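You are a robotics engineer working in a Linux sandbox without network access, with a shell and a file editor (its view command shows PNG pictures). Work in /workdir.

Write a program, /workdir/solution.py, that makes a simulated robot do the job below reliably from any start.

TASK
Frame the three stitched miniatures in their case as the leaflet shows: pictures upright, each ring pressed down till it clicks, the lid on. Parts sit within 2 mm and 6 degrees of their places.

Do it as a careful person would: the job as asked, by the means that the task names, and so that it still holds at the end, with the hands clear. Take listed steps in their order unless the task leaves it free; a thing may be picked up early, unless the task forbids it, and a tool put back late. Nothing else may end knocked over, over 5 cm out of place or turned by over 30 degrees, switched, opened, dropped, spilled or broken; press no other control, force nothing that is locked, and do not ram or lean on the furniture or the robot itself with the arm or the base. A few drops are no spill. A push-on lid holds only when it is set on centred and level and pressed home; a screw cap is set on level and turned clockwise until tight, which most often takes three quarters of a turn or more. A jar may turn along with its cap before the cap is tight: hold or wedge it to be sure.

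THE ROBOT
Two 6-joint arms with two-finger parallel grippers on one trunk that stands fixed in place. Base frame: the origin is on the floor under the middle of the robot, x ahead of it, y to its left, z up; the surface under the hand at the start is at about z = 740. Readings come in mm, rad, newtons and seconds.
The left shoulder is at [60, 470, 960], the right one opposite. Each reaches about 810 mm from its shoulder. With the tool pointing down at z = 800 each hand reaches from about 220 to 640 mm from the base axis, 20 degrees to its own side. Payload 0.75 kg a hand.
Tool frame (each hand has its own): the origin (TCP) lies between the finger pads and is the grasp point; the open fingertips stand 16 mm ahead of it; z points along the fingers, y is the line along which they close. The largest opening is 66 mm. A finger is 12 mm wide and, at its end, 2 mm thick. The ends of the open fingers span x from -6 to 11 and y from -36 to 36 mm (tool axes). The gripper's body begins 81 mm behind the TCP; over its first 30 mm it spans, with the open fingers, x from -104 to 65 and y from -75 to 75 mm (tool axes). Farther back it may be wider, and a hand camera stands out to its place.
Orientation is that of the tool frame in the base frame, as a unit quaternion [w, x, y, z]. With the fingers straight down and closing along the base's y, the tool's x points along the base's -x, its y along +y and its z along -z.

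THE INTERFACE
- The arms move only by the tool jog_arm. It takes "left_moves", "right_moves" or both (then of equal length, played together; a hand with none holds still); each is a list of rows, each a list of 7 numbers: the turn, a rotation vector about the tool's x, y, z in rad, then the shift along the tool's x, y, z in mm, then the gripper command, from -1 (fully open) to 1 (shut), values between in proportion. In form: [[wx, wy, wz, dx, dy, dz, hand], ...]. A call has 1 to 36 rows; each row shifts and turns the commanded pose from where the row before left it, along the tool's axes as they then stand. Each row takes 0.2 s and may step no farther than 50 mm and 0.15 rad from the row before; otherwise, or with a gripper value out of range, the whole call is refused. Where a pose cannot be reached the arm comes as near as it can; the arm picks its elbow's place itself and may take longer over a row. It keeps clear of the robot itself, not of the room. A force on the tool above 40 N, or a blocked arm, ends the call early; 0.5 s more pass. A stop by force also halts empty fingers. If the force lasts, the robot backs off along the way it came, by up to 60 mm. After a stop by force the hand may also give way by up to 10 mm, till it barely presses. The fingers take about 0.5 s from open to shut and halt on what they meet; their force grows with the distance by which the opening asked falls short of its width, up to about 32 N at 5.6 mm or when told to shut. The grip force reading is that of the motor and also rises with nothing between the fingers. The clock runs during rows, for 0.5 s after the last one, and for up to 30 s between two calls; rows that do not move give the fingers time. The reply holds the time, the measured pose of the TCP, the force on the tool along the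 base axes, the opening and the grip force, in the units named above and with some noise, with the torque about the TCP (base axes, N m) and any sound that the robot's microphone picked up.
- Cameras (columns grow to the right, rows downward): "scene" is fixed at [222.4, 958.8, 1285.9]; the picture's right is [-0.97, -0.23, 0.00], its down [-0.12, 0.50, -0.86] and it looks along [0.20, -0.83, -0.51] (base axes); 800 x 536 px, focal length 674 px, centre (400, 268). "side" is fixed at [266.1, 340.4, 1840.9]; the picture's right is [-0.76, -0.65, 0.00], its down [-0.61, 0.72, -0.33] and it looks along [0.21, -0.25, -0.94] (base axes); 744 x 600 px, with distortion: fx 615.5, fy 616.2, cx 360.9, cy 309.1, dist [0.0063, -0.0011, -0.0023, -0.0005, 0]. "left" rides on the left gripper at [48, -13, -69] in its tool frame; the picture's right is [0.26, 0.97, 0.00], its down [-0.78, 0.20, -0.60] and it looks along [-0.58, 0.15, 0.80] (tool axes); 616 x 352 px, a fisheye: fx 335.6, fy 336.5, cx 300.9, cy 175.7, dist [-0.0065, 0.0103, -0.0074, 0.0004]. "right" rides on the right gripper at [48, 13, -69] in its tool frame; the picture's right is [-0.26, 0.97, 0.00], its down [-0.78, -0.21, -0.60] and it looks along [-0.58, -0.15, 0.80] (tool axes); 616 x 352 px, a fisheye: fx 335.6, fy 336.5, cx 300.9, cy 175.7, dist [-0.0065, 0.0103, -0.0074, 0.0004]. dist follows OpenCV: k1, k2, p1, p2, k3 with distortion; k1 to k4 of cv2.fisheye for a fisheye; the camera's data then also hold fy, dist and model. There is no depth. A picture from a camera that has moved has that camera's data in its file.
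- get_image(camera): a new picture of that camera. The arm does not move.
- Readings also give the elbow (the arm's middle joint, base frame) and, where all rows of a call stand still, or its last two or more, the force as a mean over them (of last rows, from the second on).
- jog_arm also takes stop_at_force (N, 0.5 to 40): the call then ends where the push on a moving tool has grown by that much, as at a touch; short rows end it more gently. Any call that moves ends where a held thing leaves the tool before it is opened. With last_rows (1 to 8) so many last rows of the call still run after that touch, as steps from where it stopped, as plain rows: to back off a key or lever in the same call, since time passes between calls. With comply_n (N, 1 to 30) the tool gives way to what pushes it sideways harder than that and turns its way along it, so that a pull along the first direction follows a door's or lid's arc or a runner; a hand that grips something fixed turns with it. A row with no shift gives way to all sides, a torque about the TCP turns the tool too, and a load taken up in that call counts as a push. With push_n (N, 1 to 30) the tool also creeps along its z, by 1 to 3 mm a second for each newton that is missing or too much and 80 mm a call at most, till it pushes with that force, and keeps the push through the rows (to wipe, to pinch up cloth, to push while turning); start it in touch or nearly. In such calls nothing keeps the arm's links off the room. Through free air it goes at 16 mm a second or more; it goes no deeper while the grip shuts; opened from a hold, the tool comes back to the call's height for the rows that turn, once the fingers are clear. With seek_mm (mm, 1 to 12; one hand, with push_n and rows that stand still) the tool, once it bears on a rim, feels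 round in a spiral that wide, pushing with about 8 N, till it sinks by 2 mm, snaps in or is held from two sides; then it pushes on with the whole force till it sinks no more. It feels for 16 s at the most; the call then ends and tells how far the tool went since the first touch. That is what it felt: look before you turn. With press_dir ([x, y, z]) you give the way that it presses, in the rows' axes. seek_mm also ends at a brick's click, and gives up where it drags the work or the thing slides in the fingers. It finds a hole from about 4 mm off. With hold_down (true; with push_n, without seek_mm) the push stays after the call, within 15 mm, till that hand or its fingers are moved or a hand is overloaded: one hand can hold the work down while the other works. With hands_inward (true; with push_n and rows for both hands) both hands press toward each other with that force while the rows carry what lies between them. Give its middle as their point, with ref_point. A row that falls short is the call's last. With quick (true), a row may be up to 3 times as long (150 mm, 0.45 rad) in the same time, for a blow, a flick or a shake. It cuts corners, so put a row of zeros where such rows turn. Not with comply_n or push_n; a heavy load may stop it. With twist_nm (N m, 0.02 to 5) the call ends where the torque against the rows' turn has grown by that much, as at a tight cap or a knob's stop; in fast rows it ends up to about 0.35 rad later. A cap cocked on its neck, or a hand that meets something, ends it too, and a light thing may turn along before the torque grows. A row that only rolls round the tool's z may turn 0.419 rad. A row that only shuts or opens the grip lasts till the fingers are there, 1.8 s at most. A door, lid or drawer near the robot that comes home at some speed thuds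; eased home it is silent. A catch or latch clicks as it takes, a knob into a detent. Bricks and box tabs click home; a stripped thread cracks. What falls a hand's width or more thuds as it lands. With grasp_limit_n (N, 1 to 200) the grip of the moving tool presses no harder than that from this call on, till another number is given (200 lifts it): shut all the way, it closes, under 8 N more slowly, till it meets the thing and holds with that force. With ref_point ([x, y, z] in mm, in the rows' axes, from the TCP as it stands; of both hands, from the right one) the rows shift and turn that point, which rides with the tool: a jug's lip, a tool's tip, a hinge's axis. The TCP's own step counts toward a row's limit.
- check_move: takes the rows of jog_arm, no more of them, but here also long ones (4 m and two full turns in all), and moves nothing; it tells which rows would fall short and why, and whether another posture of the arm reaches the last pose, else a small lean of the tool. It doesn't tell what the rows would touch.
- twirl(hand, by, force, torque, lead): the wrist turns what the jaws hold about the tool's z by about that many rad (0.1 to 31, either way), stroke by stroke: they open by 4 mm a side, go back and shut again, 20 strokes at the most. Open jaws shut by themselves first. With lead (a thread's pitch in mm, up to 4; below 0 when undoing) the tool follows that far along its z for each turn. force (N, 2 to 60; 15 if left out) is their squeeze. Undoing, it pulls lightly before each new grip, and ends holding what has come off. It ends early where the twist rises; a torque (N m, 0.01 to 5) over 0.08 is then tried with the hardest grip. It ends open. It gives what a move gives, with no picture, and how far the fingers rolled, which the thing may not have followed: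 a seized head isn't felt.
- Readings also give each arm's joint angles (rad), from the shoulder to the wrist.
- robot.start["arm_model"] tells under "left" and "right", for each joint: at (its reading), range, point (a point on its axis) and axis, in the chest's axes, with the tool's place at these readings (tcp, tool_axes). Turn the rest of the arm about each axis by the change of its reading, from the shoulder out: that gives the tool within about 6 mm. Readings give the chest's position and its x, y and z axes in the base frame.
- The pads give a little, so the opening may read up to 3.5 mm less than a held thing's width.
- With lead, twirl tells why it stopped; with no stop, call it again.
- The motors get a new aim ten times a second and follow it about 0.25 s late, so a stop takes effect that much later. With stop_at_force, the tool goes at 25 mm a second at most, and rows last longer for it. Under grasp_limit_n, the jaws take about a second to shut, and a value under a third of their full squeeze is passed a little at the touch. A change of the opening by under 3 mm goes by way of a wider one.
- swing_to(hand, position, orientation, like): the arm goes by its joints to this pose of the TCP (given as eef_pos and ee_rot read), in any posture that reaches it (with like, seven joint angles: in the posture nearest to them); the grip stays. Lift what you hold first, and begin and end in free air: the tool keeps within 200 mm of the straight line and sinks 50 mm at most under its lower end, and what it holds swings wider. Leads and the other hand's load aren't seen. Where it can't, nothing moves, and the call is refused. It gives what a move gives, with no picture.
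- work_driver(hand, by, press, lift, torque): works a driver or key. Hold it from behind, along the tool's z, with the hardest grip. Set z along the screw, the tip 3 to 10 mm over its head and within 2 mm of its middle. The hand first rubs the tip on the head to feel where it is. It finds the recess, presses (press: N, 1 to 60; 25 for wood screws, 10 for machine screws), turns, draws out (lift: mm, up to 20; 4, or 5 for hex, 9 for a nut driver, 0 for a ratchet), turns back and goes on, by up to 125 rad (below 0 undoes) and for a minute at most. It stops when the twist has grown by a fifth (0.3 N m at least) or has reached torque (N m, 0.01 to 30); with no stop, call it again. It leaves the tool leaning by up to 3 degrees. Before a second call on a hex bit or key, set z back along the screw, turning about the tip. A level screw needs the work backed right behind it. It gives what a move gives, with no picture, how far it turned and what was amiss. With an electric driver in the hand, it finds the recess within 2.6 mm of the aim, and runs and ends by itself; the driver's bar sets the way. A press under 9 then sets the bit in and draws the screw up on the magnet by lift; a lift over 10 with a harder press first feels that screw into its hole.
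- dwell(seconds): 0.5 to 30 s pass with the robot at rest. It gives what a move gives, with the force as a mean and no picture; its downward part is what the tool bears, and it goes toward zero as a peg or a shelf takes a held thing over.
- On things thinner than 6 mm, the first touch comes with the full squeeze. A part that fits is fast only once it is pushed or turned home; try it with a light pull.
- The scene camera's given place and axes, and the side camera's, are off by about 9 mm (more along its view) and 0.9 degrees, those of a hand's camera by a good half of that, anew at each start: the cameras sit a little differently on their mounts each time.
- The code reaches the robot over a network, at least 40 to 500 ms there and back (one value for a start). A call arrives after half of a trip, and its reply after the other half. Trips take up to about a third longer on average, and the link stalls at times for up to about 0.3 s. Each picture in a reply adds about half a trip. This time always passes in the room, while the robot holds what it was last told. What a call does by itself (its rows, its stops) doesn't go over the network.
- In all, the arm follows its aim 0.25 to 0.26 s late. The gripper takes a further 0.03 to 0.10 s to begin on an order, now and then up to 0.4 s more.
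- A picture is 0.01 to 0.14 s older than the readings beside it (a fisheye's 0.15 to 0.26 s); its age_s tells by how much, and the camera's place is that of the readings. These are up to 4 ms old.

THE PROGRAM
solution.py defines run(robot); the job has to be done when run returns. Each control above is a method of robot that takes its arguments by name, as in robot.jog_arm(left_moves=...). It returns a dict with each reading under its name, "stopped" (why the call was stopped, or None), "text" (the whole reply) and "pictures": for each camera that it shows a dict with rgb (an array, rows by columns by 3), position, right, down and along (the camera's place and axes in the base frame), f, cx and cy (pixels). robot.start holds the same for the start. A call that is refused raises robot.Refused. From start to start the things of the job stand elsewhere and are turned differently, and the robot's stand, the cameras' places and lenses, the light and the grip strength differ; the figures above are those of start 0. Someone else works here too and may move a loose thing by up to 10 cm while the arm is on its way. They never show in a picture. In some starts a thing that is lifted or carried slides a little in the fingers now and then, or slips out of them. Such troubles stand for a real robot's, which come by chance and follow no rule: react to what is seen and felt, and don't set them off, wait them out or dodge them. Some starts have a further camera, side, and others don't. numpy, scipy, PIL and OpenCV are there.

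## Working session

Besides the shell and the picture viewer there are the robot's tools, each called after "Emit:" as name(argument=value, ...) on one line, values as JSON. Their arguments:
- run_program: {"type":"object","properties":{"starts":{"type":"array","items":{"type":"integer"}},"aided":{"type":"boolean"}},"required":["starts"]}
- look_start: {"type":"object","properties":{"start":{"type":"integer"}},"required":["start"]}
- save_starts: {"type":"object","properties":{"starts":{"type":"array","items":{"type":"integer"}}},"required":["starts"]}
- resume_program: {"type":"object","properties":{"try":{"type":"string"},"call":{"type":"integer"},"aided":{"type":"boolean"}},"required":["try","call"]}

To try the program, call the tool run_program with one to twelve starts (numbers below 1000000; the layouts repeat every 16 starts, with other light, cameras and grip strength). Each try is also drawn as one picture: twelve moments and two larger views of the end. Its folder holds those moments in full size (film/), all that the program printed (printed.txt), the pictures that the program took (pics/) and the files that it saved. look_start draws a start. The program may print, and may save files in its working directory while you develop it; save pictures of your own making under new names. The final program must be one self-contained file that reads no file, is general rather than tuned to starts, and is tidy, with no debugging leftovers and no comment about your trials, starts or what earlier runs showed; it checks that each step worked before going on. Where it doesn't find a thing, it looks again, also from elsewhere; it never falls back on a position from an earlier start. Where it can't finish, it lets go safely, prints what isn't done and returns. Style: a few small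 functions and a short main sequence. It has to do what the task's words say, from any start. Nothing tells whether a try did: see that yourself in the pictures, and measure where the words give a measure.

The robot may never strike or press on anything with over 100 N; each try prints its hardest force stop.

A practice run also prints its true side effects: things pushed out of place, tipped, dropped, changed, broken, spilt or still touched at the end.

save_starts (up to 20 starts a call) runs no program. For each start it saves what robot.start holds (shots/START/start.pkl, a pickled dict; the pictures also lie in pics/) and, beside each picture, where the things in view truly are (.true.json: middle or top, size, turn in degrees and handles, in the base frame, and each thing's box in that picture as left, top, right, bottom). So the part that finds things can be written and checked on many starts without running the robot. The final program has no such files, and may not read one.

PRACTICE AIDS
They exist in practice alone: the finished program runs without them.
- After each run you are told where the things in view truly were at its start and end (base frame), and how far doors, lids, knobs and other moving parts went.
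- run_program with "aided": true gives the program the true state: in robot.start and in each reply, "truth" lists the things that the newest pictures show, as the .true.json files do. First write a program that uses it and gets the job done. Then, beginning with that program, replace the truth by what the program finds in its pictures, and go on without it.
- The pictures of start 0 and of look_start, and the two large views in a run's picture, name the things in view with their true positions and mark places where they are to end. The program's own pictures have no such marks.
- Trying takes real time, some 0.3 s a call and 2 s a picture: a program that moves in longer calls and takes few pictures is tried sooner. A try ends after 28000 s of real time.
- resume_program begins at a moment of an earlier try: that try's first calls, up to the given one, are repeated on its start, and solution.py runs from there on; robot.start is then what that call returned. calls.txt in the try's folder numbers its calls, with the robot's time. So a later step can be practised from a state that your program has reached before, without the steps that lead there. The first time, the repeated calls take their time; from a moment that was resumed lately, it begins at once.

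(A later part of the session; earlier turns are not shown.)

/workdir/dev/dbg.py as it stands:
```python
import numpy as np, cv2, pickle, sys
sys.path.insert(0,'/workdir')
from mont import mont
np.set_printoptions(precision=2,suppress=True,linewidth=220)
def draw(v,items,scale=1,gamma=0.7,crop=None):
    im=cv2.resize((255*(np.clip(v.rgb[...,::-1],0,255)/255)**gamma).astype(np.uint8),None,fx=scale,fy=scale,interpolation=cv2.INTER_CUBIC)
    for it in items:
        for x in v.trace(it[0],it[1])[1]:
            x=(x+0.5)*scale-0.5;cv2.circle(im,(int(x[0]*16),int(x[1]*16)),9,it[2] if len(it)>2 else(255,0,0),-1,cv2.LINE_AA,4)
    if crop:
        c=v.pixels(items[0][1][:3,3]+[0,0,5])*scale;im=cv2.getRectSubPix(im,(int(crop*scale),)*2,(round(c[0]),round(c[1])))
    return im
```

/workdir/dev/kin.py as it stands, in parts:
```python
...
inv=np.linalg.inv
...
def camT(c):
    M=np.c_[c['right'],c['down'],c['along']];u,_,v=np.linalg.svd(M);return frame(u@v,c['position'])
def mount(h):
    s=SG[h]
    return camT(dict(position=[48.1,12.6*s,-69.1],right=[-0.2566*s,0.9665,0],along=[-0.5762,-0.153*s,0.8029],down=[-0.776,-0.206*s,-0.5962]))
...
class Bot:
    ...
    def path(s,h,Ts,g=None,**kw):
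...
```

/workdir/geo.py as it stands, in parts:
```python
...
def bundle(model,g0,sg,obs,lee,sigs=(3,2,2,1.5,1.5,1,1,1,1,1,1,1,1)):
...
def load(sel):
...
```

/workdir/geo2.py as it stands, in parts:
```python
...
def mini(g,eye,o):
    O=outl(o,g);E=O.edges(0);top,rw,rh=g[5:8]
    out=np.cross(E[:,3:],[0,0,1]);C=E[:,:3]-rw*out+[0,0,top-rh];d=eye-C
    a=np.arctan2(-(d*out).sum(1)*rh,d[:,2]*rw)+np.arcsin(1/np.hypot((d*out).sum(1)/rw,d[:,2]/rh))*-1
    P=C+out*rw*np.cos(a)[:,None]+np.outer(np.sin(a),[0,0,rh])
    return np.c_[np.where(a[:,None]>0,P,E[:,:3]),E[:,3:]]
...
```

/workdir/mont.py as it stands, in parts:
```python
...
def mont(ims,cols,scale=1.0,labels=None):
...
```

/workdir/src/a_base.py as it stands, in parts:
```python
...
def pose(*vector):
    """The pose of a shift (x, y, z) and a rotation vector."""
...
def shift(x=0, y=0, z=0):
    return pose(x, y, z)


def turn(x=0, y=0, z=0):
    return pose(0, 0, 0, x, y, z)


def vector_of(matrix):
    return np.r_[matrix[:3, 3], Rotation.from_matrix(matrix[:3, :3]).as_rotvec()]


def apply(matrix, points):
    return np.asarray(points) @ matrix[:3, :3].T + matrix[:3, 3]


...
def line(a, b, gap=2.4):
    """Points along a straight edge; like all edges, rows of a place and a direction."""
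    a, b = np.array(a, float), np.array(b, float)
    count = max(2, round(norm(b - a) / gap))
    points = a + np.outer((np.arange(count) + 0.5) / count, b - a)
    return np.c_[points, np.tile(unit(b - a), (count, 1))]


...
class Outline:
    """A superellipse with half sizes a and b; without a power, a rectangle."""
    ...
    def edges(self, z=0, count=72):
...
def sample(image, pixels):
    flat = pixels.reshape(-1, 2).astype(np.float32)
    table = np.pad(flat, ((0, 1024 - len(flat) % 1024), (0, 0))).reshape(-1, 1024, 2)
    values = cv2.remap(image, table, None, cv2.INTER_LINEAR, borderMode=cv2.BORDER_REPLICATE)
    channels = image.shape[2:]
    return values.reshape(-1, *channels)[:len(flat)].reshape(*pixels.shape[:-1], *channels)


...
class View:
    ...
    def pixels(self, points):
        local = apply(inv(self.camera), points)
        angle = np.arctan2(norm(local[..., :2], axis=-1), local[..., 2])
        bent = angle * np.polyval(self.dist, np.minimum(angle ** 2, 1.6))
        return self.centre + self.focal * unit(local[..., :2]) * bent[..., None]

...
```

View /workdir/v/a.jpg

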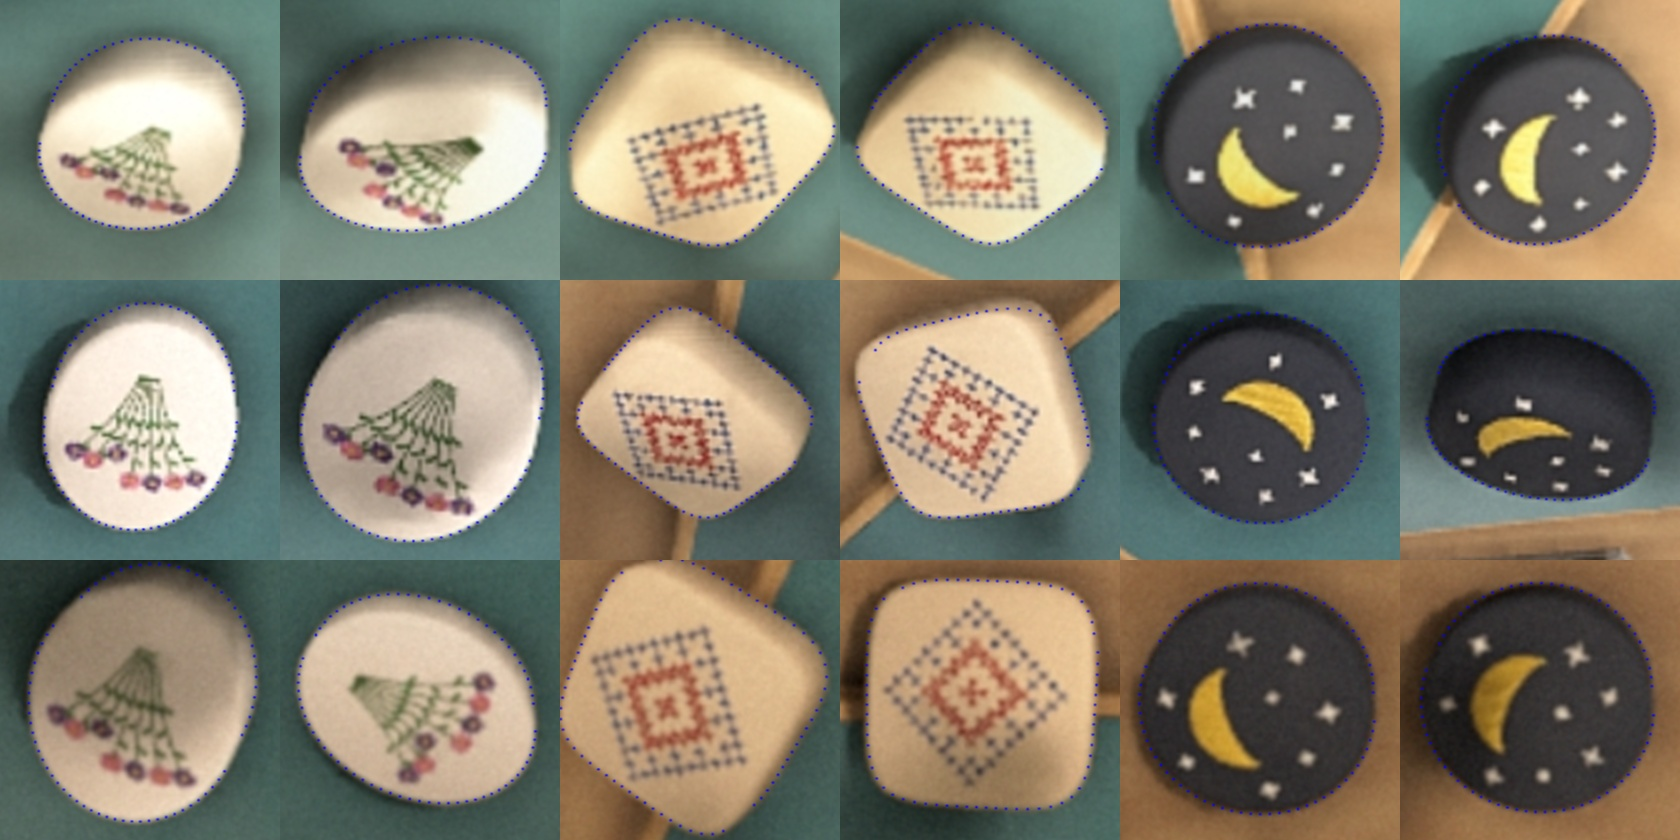

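View /workdir/v/b.jpg

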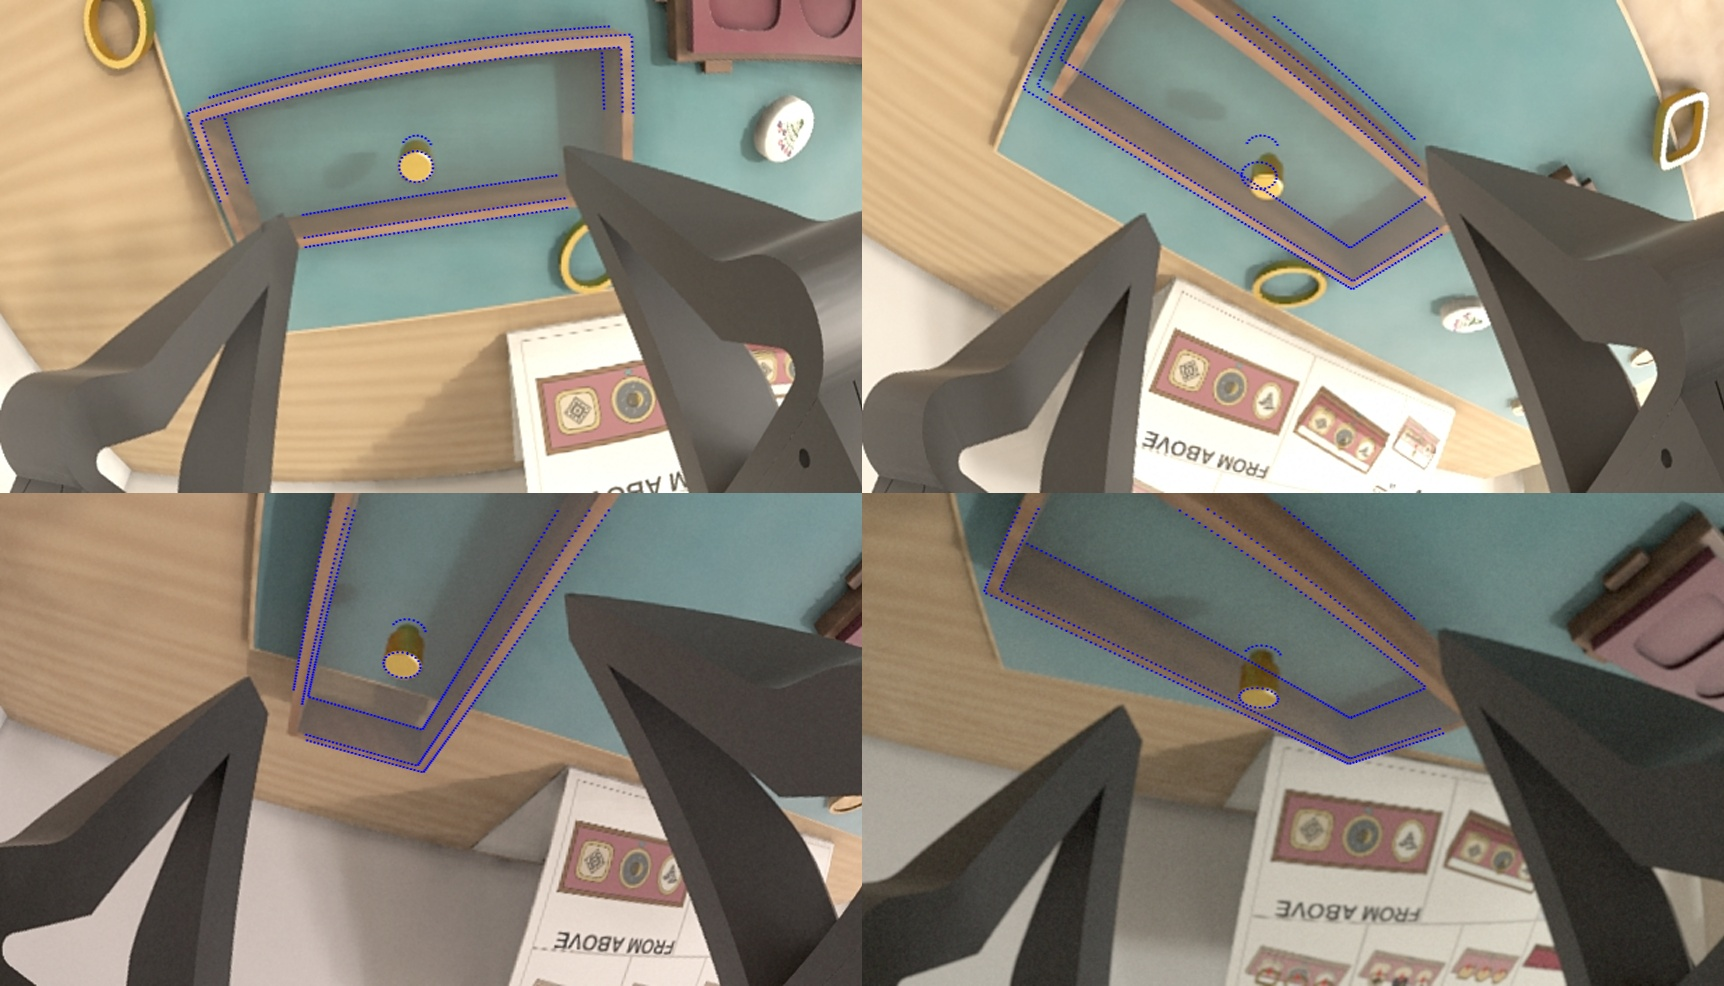

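```bash
cd /workdir && cat > t.py <<'E'
from geo2 import *
obs=pickle.load(open('dev/minis.pkl','rb'));ims=[]
a=np.arange(25,-25,-0.125);X,Y=np.meshgrid(a,a,indexing='ij')
for i in(6,13,15,9,16,17,10,4):
    o=obs[i];im=sample(o['v'].rgb,o['v'].pixels(apply(o['T'],np.stack([X,Y,X*0+12.3],-1))))[...,::-1].astype(np.uint8).copy()
    for k in range(0,400,40): im[k,::4]=im[::4,k]=(255,0,0) if k!=200 else(0,0,255)
    ims.append(im);print(o['n'],o['t']['tilt'],vector_of(inv(o['T0'])@o['T'])*[1,1,1,57,57,57])
cv2.imwrite('v/a.jpg',mont(ims,4))
E
python3 t.py
```

```text
posy miniature 0 [-3.18  2.76 -0.59  0.88  1.6  -0.3 ]
posy miniature 0 [-3.08  0.68  3.7   0.56 -4.5  -5.39]
sampler miniature 26 [ -5.11   3.25   3.74 -16.71   2.87 -11.05]
sampler miniature 24 [ 1.2   4.73 -8.13  4.35 -9.68 -7.12]
moon miniature 0 [ 1.55 -1.36  5.03 -5.66  0.81 -0.  ]
moon miniature 0 [-4.36  2.45  5.85 -4.51  0.04 -0.  ]
moon miniature 0 [ 0.94  1.46 -1.01 -2.74  0.42 -0.01]
moon miniature 19 [-1.47  1.36  4.17 17.32 -6.79  0.  ]
```

View /workdir/v/a.jpg

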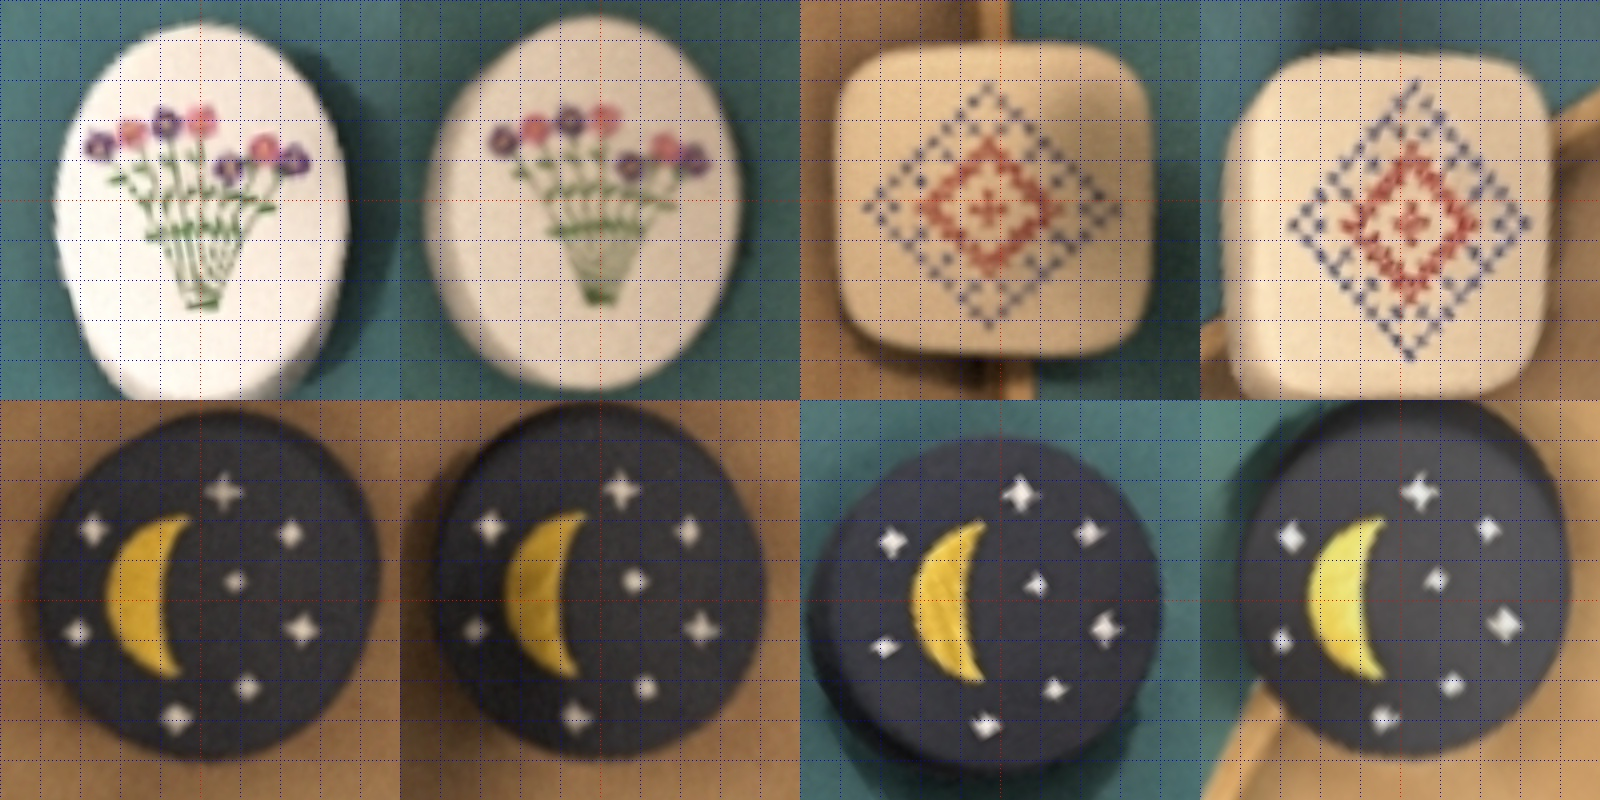

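```bash
cd /workdir && cat > t.py <<'E'
from geo2 import *
obs=pickle.load(open('dev/minis.pkl','rb'))
stars=[13.5,-2.4,8.6,-11,2.3,-4.5,-3.4,-13,-11,-6.5,-15.2,2.1,7.9,13.6,-5.2,14.8]
fl=[6.8,12.5,8.4,8.6,9.6,4.2,9.8,-0.1,4.1,-3.6,6.5,-8,5,-11.6]
g0=np.array([23.5,18.5,21.5,19.75,4.35,12,3.5,2.5, 12.5,0, 1.3,1.85, 9,4.9,16.2,13.8, 10,1,10.2,3.6]+stars+fl)
def full(g,eye,o):
    n=o['n'].split()[0]
    if n=='moon':
        E=[Outline(g[10],g[10],2,*p).edges(0,6) for p in g[20:36].reshape(-1,2)]+[Outline(g[16],b,2,0,g[17]).edges(0,40)[3:18] for b in g[18:20]]
    elif n=='posy': E=[Outline(g[11],g[11],2,*p).edges(0,8) for p in g[36:].reshape(-1,2)]
    else: E=[line([r*a,0,0],[0,r*b,0],r/4) for r in g[12:16] for a in(-1,1) for b in(-1,1)]
    E=np.vstack(E);E[:,2]=g[8]-g[9]*(E[:,0]**2+E[:,1]**2)/225
    return np.vstack([mini(g,eye,o),E])
for o in obs:
    m=lambda e:full(g0,e,o);v=o['v']
    o['T']=max((Fit([v],m,o['T0'],(15,15,10,15,15,9),o['T']@shift(z=6)@d@shift(z=-6)) for d in[turn(a,b,c) for a in(-.2,0,.2) for b in(-.2,0,.2) for c in(-.08,.08)]),key=lambda f:f.score).pose
    if o['t']['tilt']>2:o['lee']=(15,15,10,15,15,9)
g=bundle(full,g0,[1e-3,1e-3,1e-3,1e-3,1e-3,1,1,1]+[1]*42,obs,0)
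cv2.imwrite('v/a.jpg',mont([draw(o['v'],[(lambda e:full(g,e,o),o['T'])],2.5,crop=112,gamma=1) for o in obs[::3]],6))
E
python3 t.py; python3 - <<'E'
import json,pickle,numpy as np
for s in range(16):
    T={t['name']:t for f in('scene','side','left','right') if __import__('os').path.exists(f'/workdir/shots/{s}/pics/000_{f}.true.json') for t in json.load(open(f'/workdir/shots/{s}/pics/000_{f}.true.json'))['things']}
    c=np.array(T['miniature case']['centre']);st=pickle.load(open(f'/workdir/shots/{s}/start.pkl','rb'))
    P=np.array([t['centre'] for n,t in T.items() if 'case' not in n and 'board' not in n and 'leaflet' not in n])-c
    D=np.linalg.norm(P[:,None,:2]-P[None,:,:2],axis=2)+np.eye(len(P))*999
    print(s,c[:2],len(P),P.min(0)[:2],P.max(0)[:2],round(D.min()),(np.array(T['case lid']['centre'])-c),T['case lid']['tilt'],np.round(st['left_eef_pos']),np.round(st['right_eef_pos']))
E
```

```text
[ 23.5   18.5   21.5   19.75   4.35  12.03   3.51   2.28  12.16  -0.03   1.15   1.84   9.11   6.06  16.16  14.23  10.37   0.36  11.27   4.54  13.4   -2.23   8.6  -10.9    2.18  -4.41  -3.26 -12.99 -10.86  -6.46 -15.12
   2.16   7.65  13.95  -5.31  15.08   6.91  12.44   8.52   8.48   9.57   4.16   9.87  -0.31   4.08  -3.61   6.23  -8.12   4.77 -11.67] [0.   0.   0.   0.   0.   0.28 0.93 0.3  0.08 0.06 0.02 0.02 0.04 0.04 0.04 0.04 0.14 0.29 0.28 0.31 0.09 0.14 0.11 0.11 0.09 0.1  0.13 0.1  0.1  0.12 0.09 0.15 0.14 0.11 0.14 0.1  0.12 0.09 0.1  0.1  0.09 0.1  0.09
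 0.1  0.09 0.09 0.1  0.09 0.11 0.09] 0.24503011403230046
[0.87 0.86 0.86 0.82 0.91 0.9  0.92 0.92 0.84 0.81 0.85 0.94 0.9  0.9  0.83 0.85 0.91 0.92]
0 [500.  80.] 9 [-116. -405.] [166. 440.] 83 [  74. -370.   15.] 0 [ 394.  295. 1011.] [ 345.  -74. 1031.]
1 [500. -70.] 9 [-113. -446.] [136. 412.] 75 [  75. -275.   15.] 0 [ 300.  187. 1084.] [ 334. -111. 1007.]
2 [ 500. -120.] 9 [-131. -403.] [ 91. 413.] 93 [  74. -289.   15.] 0 [ 273.   95. 1072.] [ 304. -180. 1066.]
3 [500.  80.] 9 [-139. -152.] [129. 434.] 75 [  82. -352.   15.] 0 [ 310.  171. 1054.] [ 347.  -64. 1000.]
4 [500.  30.] 9 [-127. -345.] [117. 303.] 81 [  97. -229.   15.] 0 [ 362.  207. 1047.] [ 334. -111. 1006.]
5 [500.  30.] 9 [-129. -409.] [166. 399.] 76 [  70. -255.   15.] 0 [455. 366. 996.] [ 284.  -49. 1051.]
6 [500. -20.] 9 [-133. -393.] [150. 358.] 85 [ 129. -307.   15.] 0 [ 330.  126. 1051.] [ 332. -118. 1019.]
7 [500. -20.] 9 [-137. -384.] [135. 473.] 89 [126. -97.  15.] 0 [ 332.  254. 1069.] [ 274.  -90. 1086.]
8 [500.  80.] 9 [-133. -335.] [163. 339.] 83 [ 136. -325.   15.] 0 [ 427.  290. 1021.] [ 339.  -97. 1034.]
9 [500.  30.] 9 [-139. -355.] [ 97. 444.] 79 [  96. -338.   15.] 0 [ 347.  231. 1025.] [ 281.  -65. 1041.]
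10 [500. -20.] 9 [-190. -399.] [139. 425.] 91 [  70. -255.   15.] 0 [ 357.  216. 1031.] [ 329. -126.  993.]
11 [ 550. -170.] 9 [-149. -448.] [151. 467.] 95 [  11. -218.   15.] 0 [ 311.  168. 1076.] [ 332. -119. 1054.]
12 [500. -20.] 9 [-129. -329.] [156. 437.] 92 [  97. -243.   15.] 0 [ 367.  198. 1026.] [ 336. -107. 1031.]
13 [500. -20.] 9 [-138. -367.] [142. 386.] 79 [  91. -300.   15.] 0 [ 359.  214. 1059.] [ 323. -143. 1020.]
14 [ 500. -120.] 9 [-132. -404.] [166. 433.] 77 [-112.   16.   15.] 0 [ 336.  106. 1031.] [ 312. -165. 1041.]
15 [500. -70.] 9 [-140. -181.] [169. 452.] 78 [  83. -326.   15.] 0 [388. 151. 962.] [ 324. -141.  998.]
```

```bash
cd /workdir && cat > t.py <<'E'
from geo import *
for s in(5,6,12):
    L=pickle.load(open(f'runs/006_start{s}/log.pkl','rb'))
    for h in kin.SG:
        E=np.array([vector_of(inv(kin.pose(p['r'],h))@kin.camT(p['c'])@inv(kin.mount(h))) for p in L['pics'] if p['h']==h])*[1,1,1,1e3,1e3,1e3]
        print(E.mean(0),E.std(0))
print({k:v for k,v in L['pics'][0]['c'].items() if k!='rgb'});print(L['log'][5][2]['text'][:900]);print(L['log'][5][2].keys())
np.set_printoptions(precision=4)
for h in kin.SG: print(vector_of(kin.mount(h)),Rotation.from_matrix(kin.mount(h)[:3,:3]).as_euler('ZXZ'))
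E
python3 t.py
```

```text
[ 0.3  -0.04 -0.03 -0.86 -0.26  0.84] [0.32 0.47 0.21 0.91 1.04 0.67]
[-0.09 -0.06 -0.38 -0.59 -1.9   0.15] [0.18 0.21 0.14 1.01 0.72 0.81]
[-0.03  0.61  0.06 -0.18 -1.42 -0.33] [0.49 0.32 0.18 1.13 0.74 0.71]
[ 0.12  0.34 -0.31  0.7  -1.12 -1.56] [0.18 0.23 0.15 1.   0.97 0.57]
[ 0.03  0.16  0.14  0.29 -0.75  0.88] [0.35 0.39 0.29 0.61 1.19 1.  ]
[ 0.06  0.19 -0.42  0.42 -0.32 -0.91] [0.17 0.24 0.18 0.7  0.99 0.86]
{'position': array([ 299.5,  337.7, 1018.6]), 'right': array([-0.26,  0.97, -0.  ]), 'down': array([0.78, 0.21, 0.6 ]), 'along': array([ 0.58,  0.15, -0.8 ]), 'f': 335.6, 'cx': 300.9, 'cy': 175.7, 'fy': 336.5, 'dist': array([-0.01,  0.01, -0.01,  0.  ]), 'model': 'fisheye', 'age_s': 0.202}
time_s: 10.9
left_eef_pos: [498.9, 138.6, 848.7]
left_ee_rot: [0.091, 0.638, 0.76, -0.077]
left_force: [-3.9, 2.2, 2.0]
left_torque: [-0.14, -0.1, 0.04]
left_width: 65.9
left_gripper_force: 0.0
left_joint angles: [0.585, 0.693, 0.0, 1.253, 0.202, 1.04, -0.902]
left_elbow: [258.1, 339.0, 1153.0]
right_eef_pos: [349.5, -350.6, 950.1]
right_ee_rot: [-0.006, 0.0, 1.0, 0.002]
right_force: [5.2, 2.0, 0.2]
right_torque: [-0.04, 0.06, 0.01]
right_width: 65.9
right_gripper_force: 0.1
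right_joint angles: [0.386, -0.072, 0.0, 2.032, 0.01, 1.192, 0.38]
right_elbow: [95.1, -455.9, 1263.9]
left joints allow a turn about the tool's z of: [2.094, -3.84]
chest position: [-0.0, 0.1, 960.0]
chest axes: [[1.0, 0.0, 0.0], [0.0, 1.0, 0.0], [0.0, 0.0, 1.0]]
dict_keys(['stopped', 'text', 'time_s', 'left_eef_pos', 'left_ee_rot', 'left_force', 'left_torque', 'left_width', 'left_gripper_force', 'left_joint angles', 'left_elbow', 'right_eef_pos', 'right_ee_rot', 'right_force', 'right_torque', 'right_width', 'right_gripper_force', 'right_joint angles', 'right_elbow', "left joints allow a turn about the tool's z of", 'chest position', 'chest axes', 'truth', 'pictures'])
[ 48.1    -12.6    -69.1     -0.5433  -0.4179   1.2638] [-1.8303  0.6387 -3.1416]
[ 48.1     12.6    -69.1     -0.4476  -0.582    1.76  ] [-1.3113  0.6387  3.1416]
```

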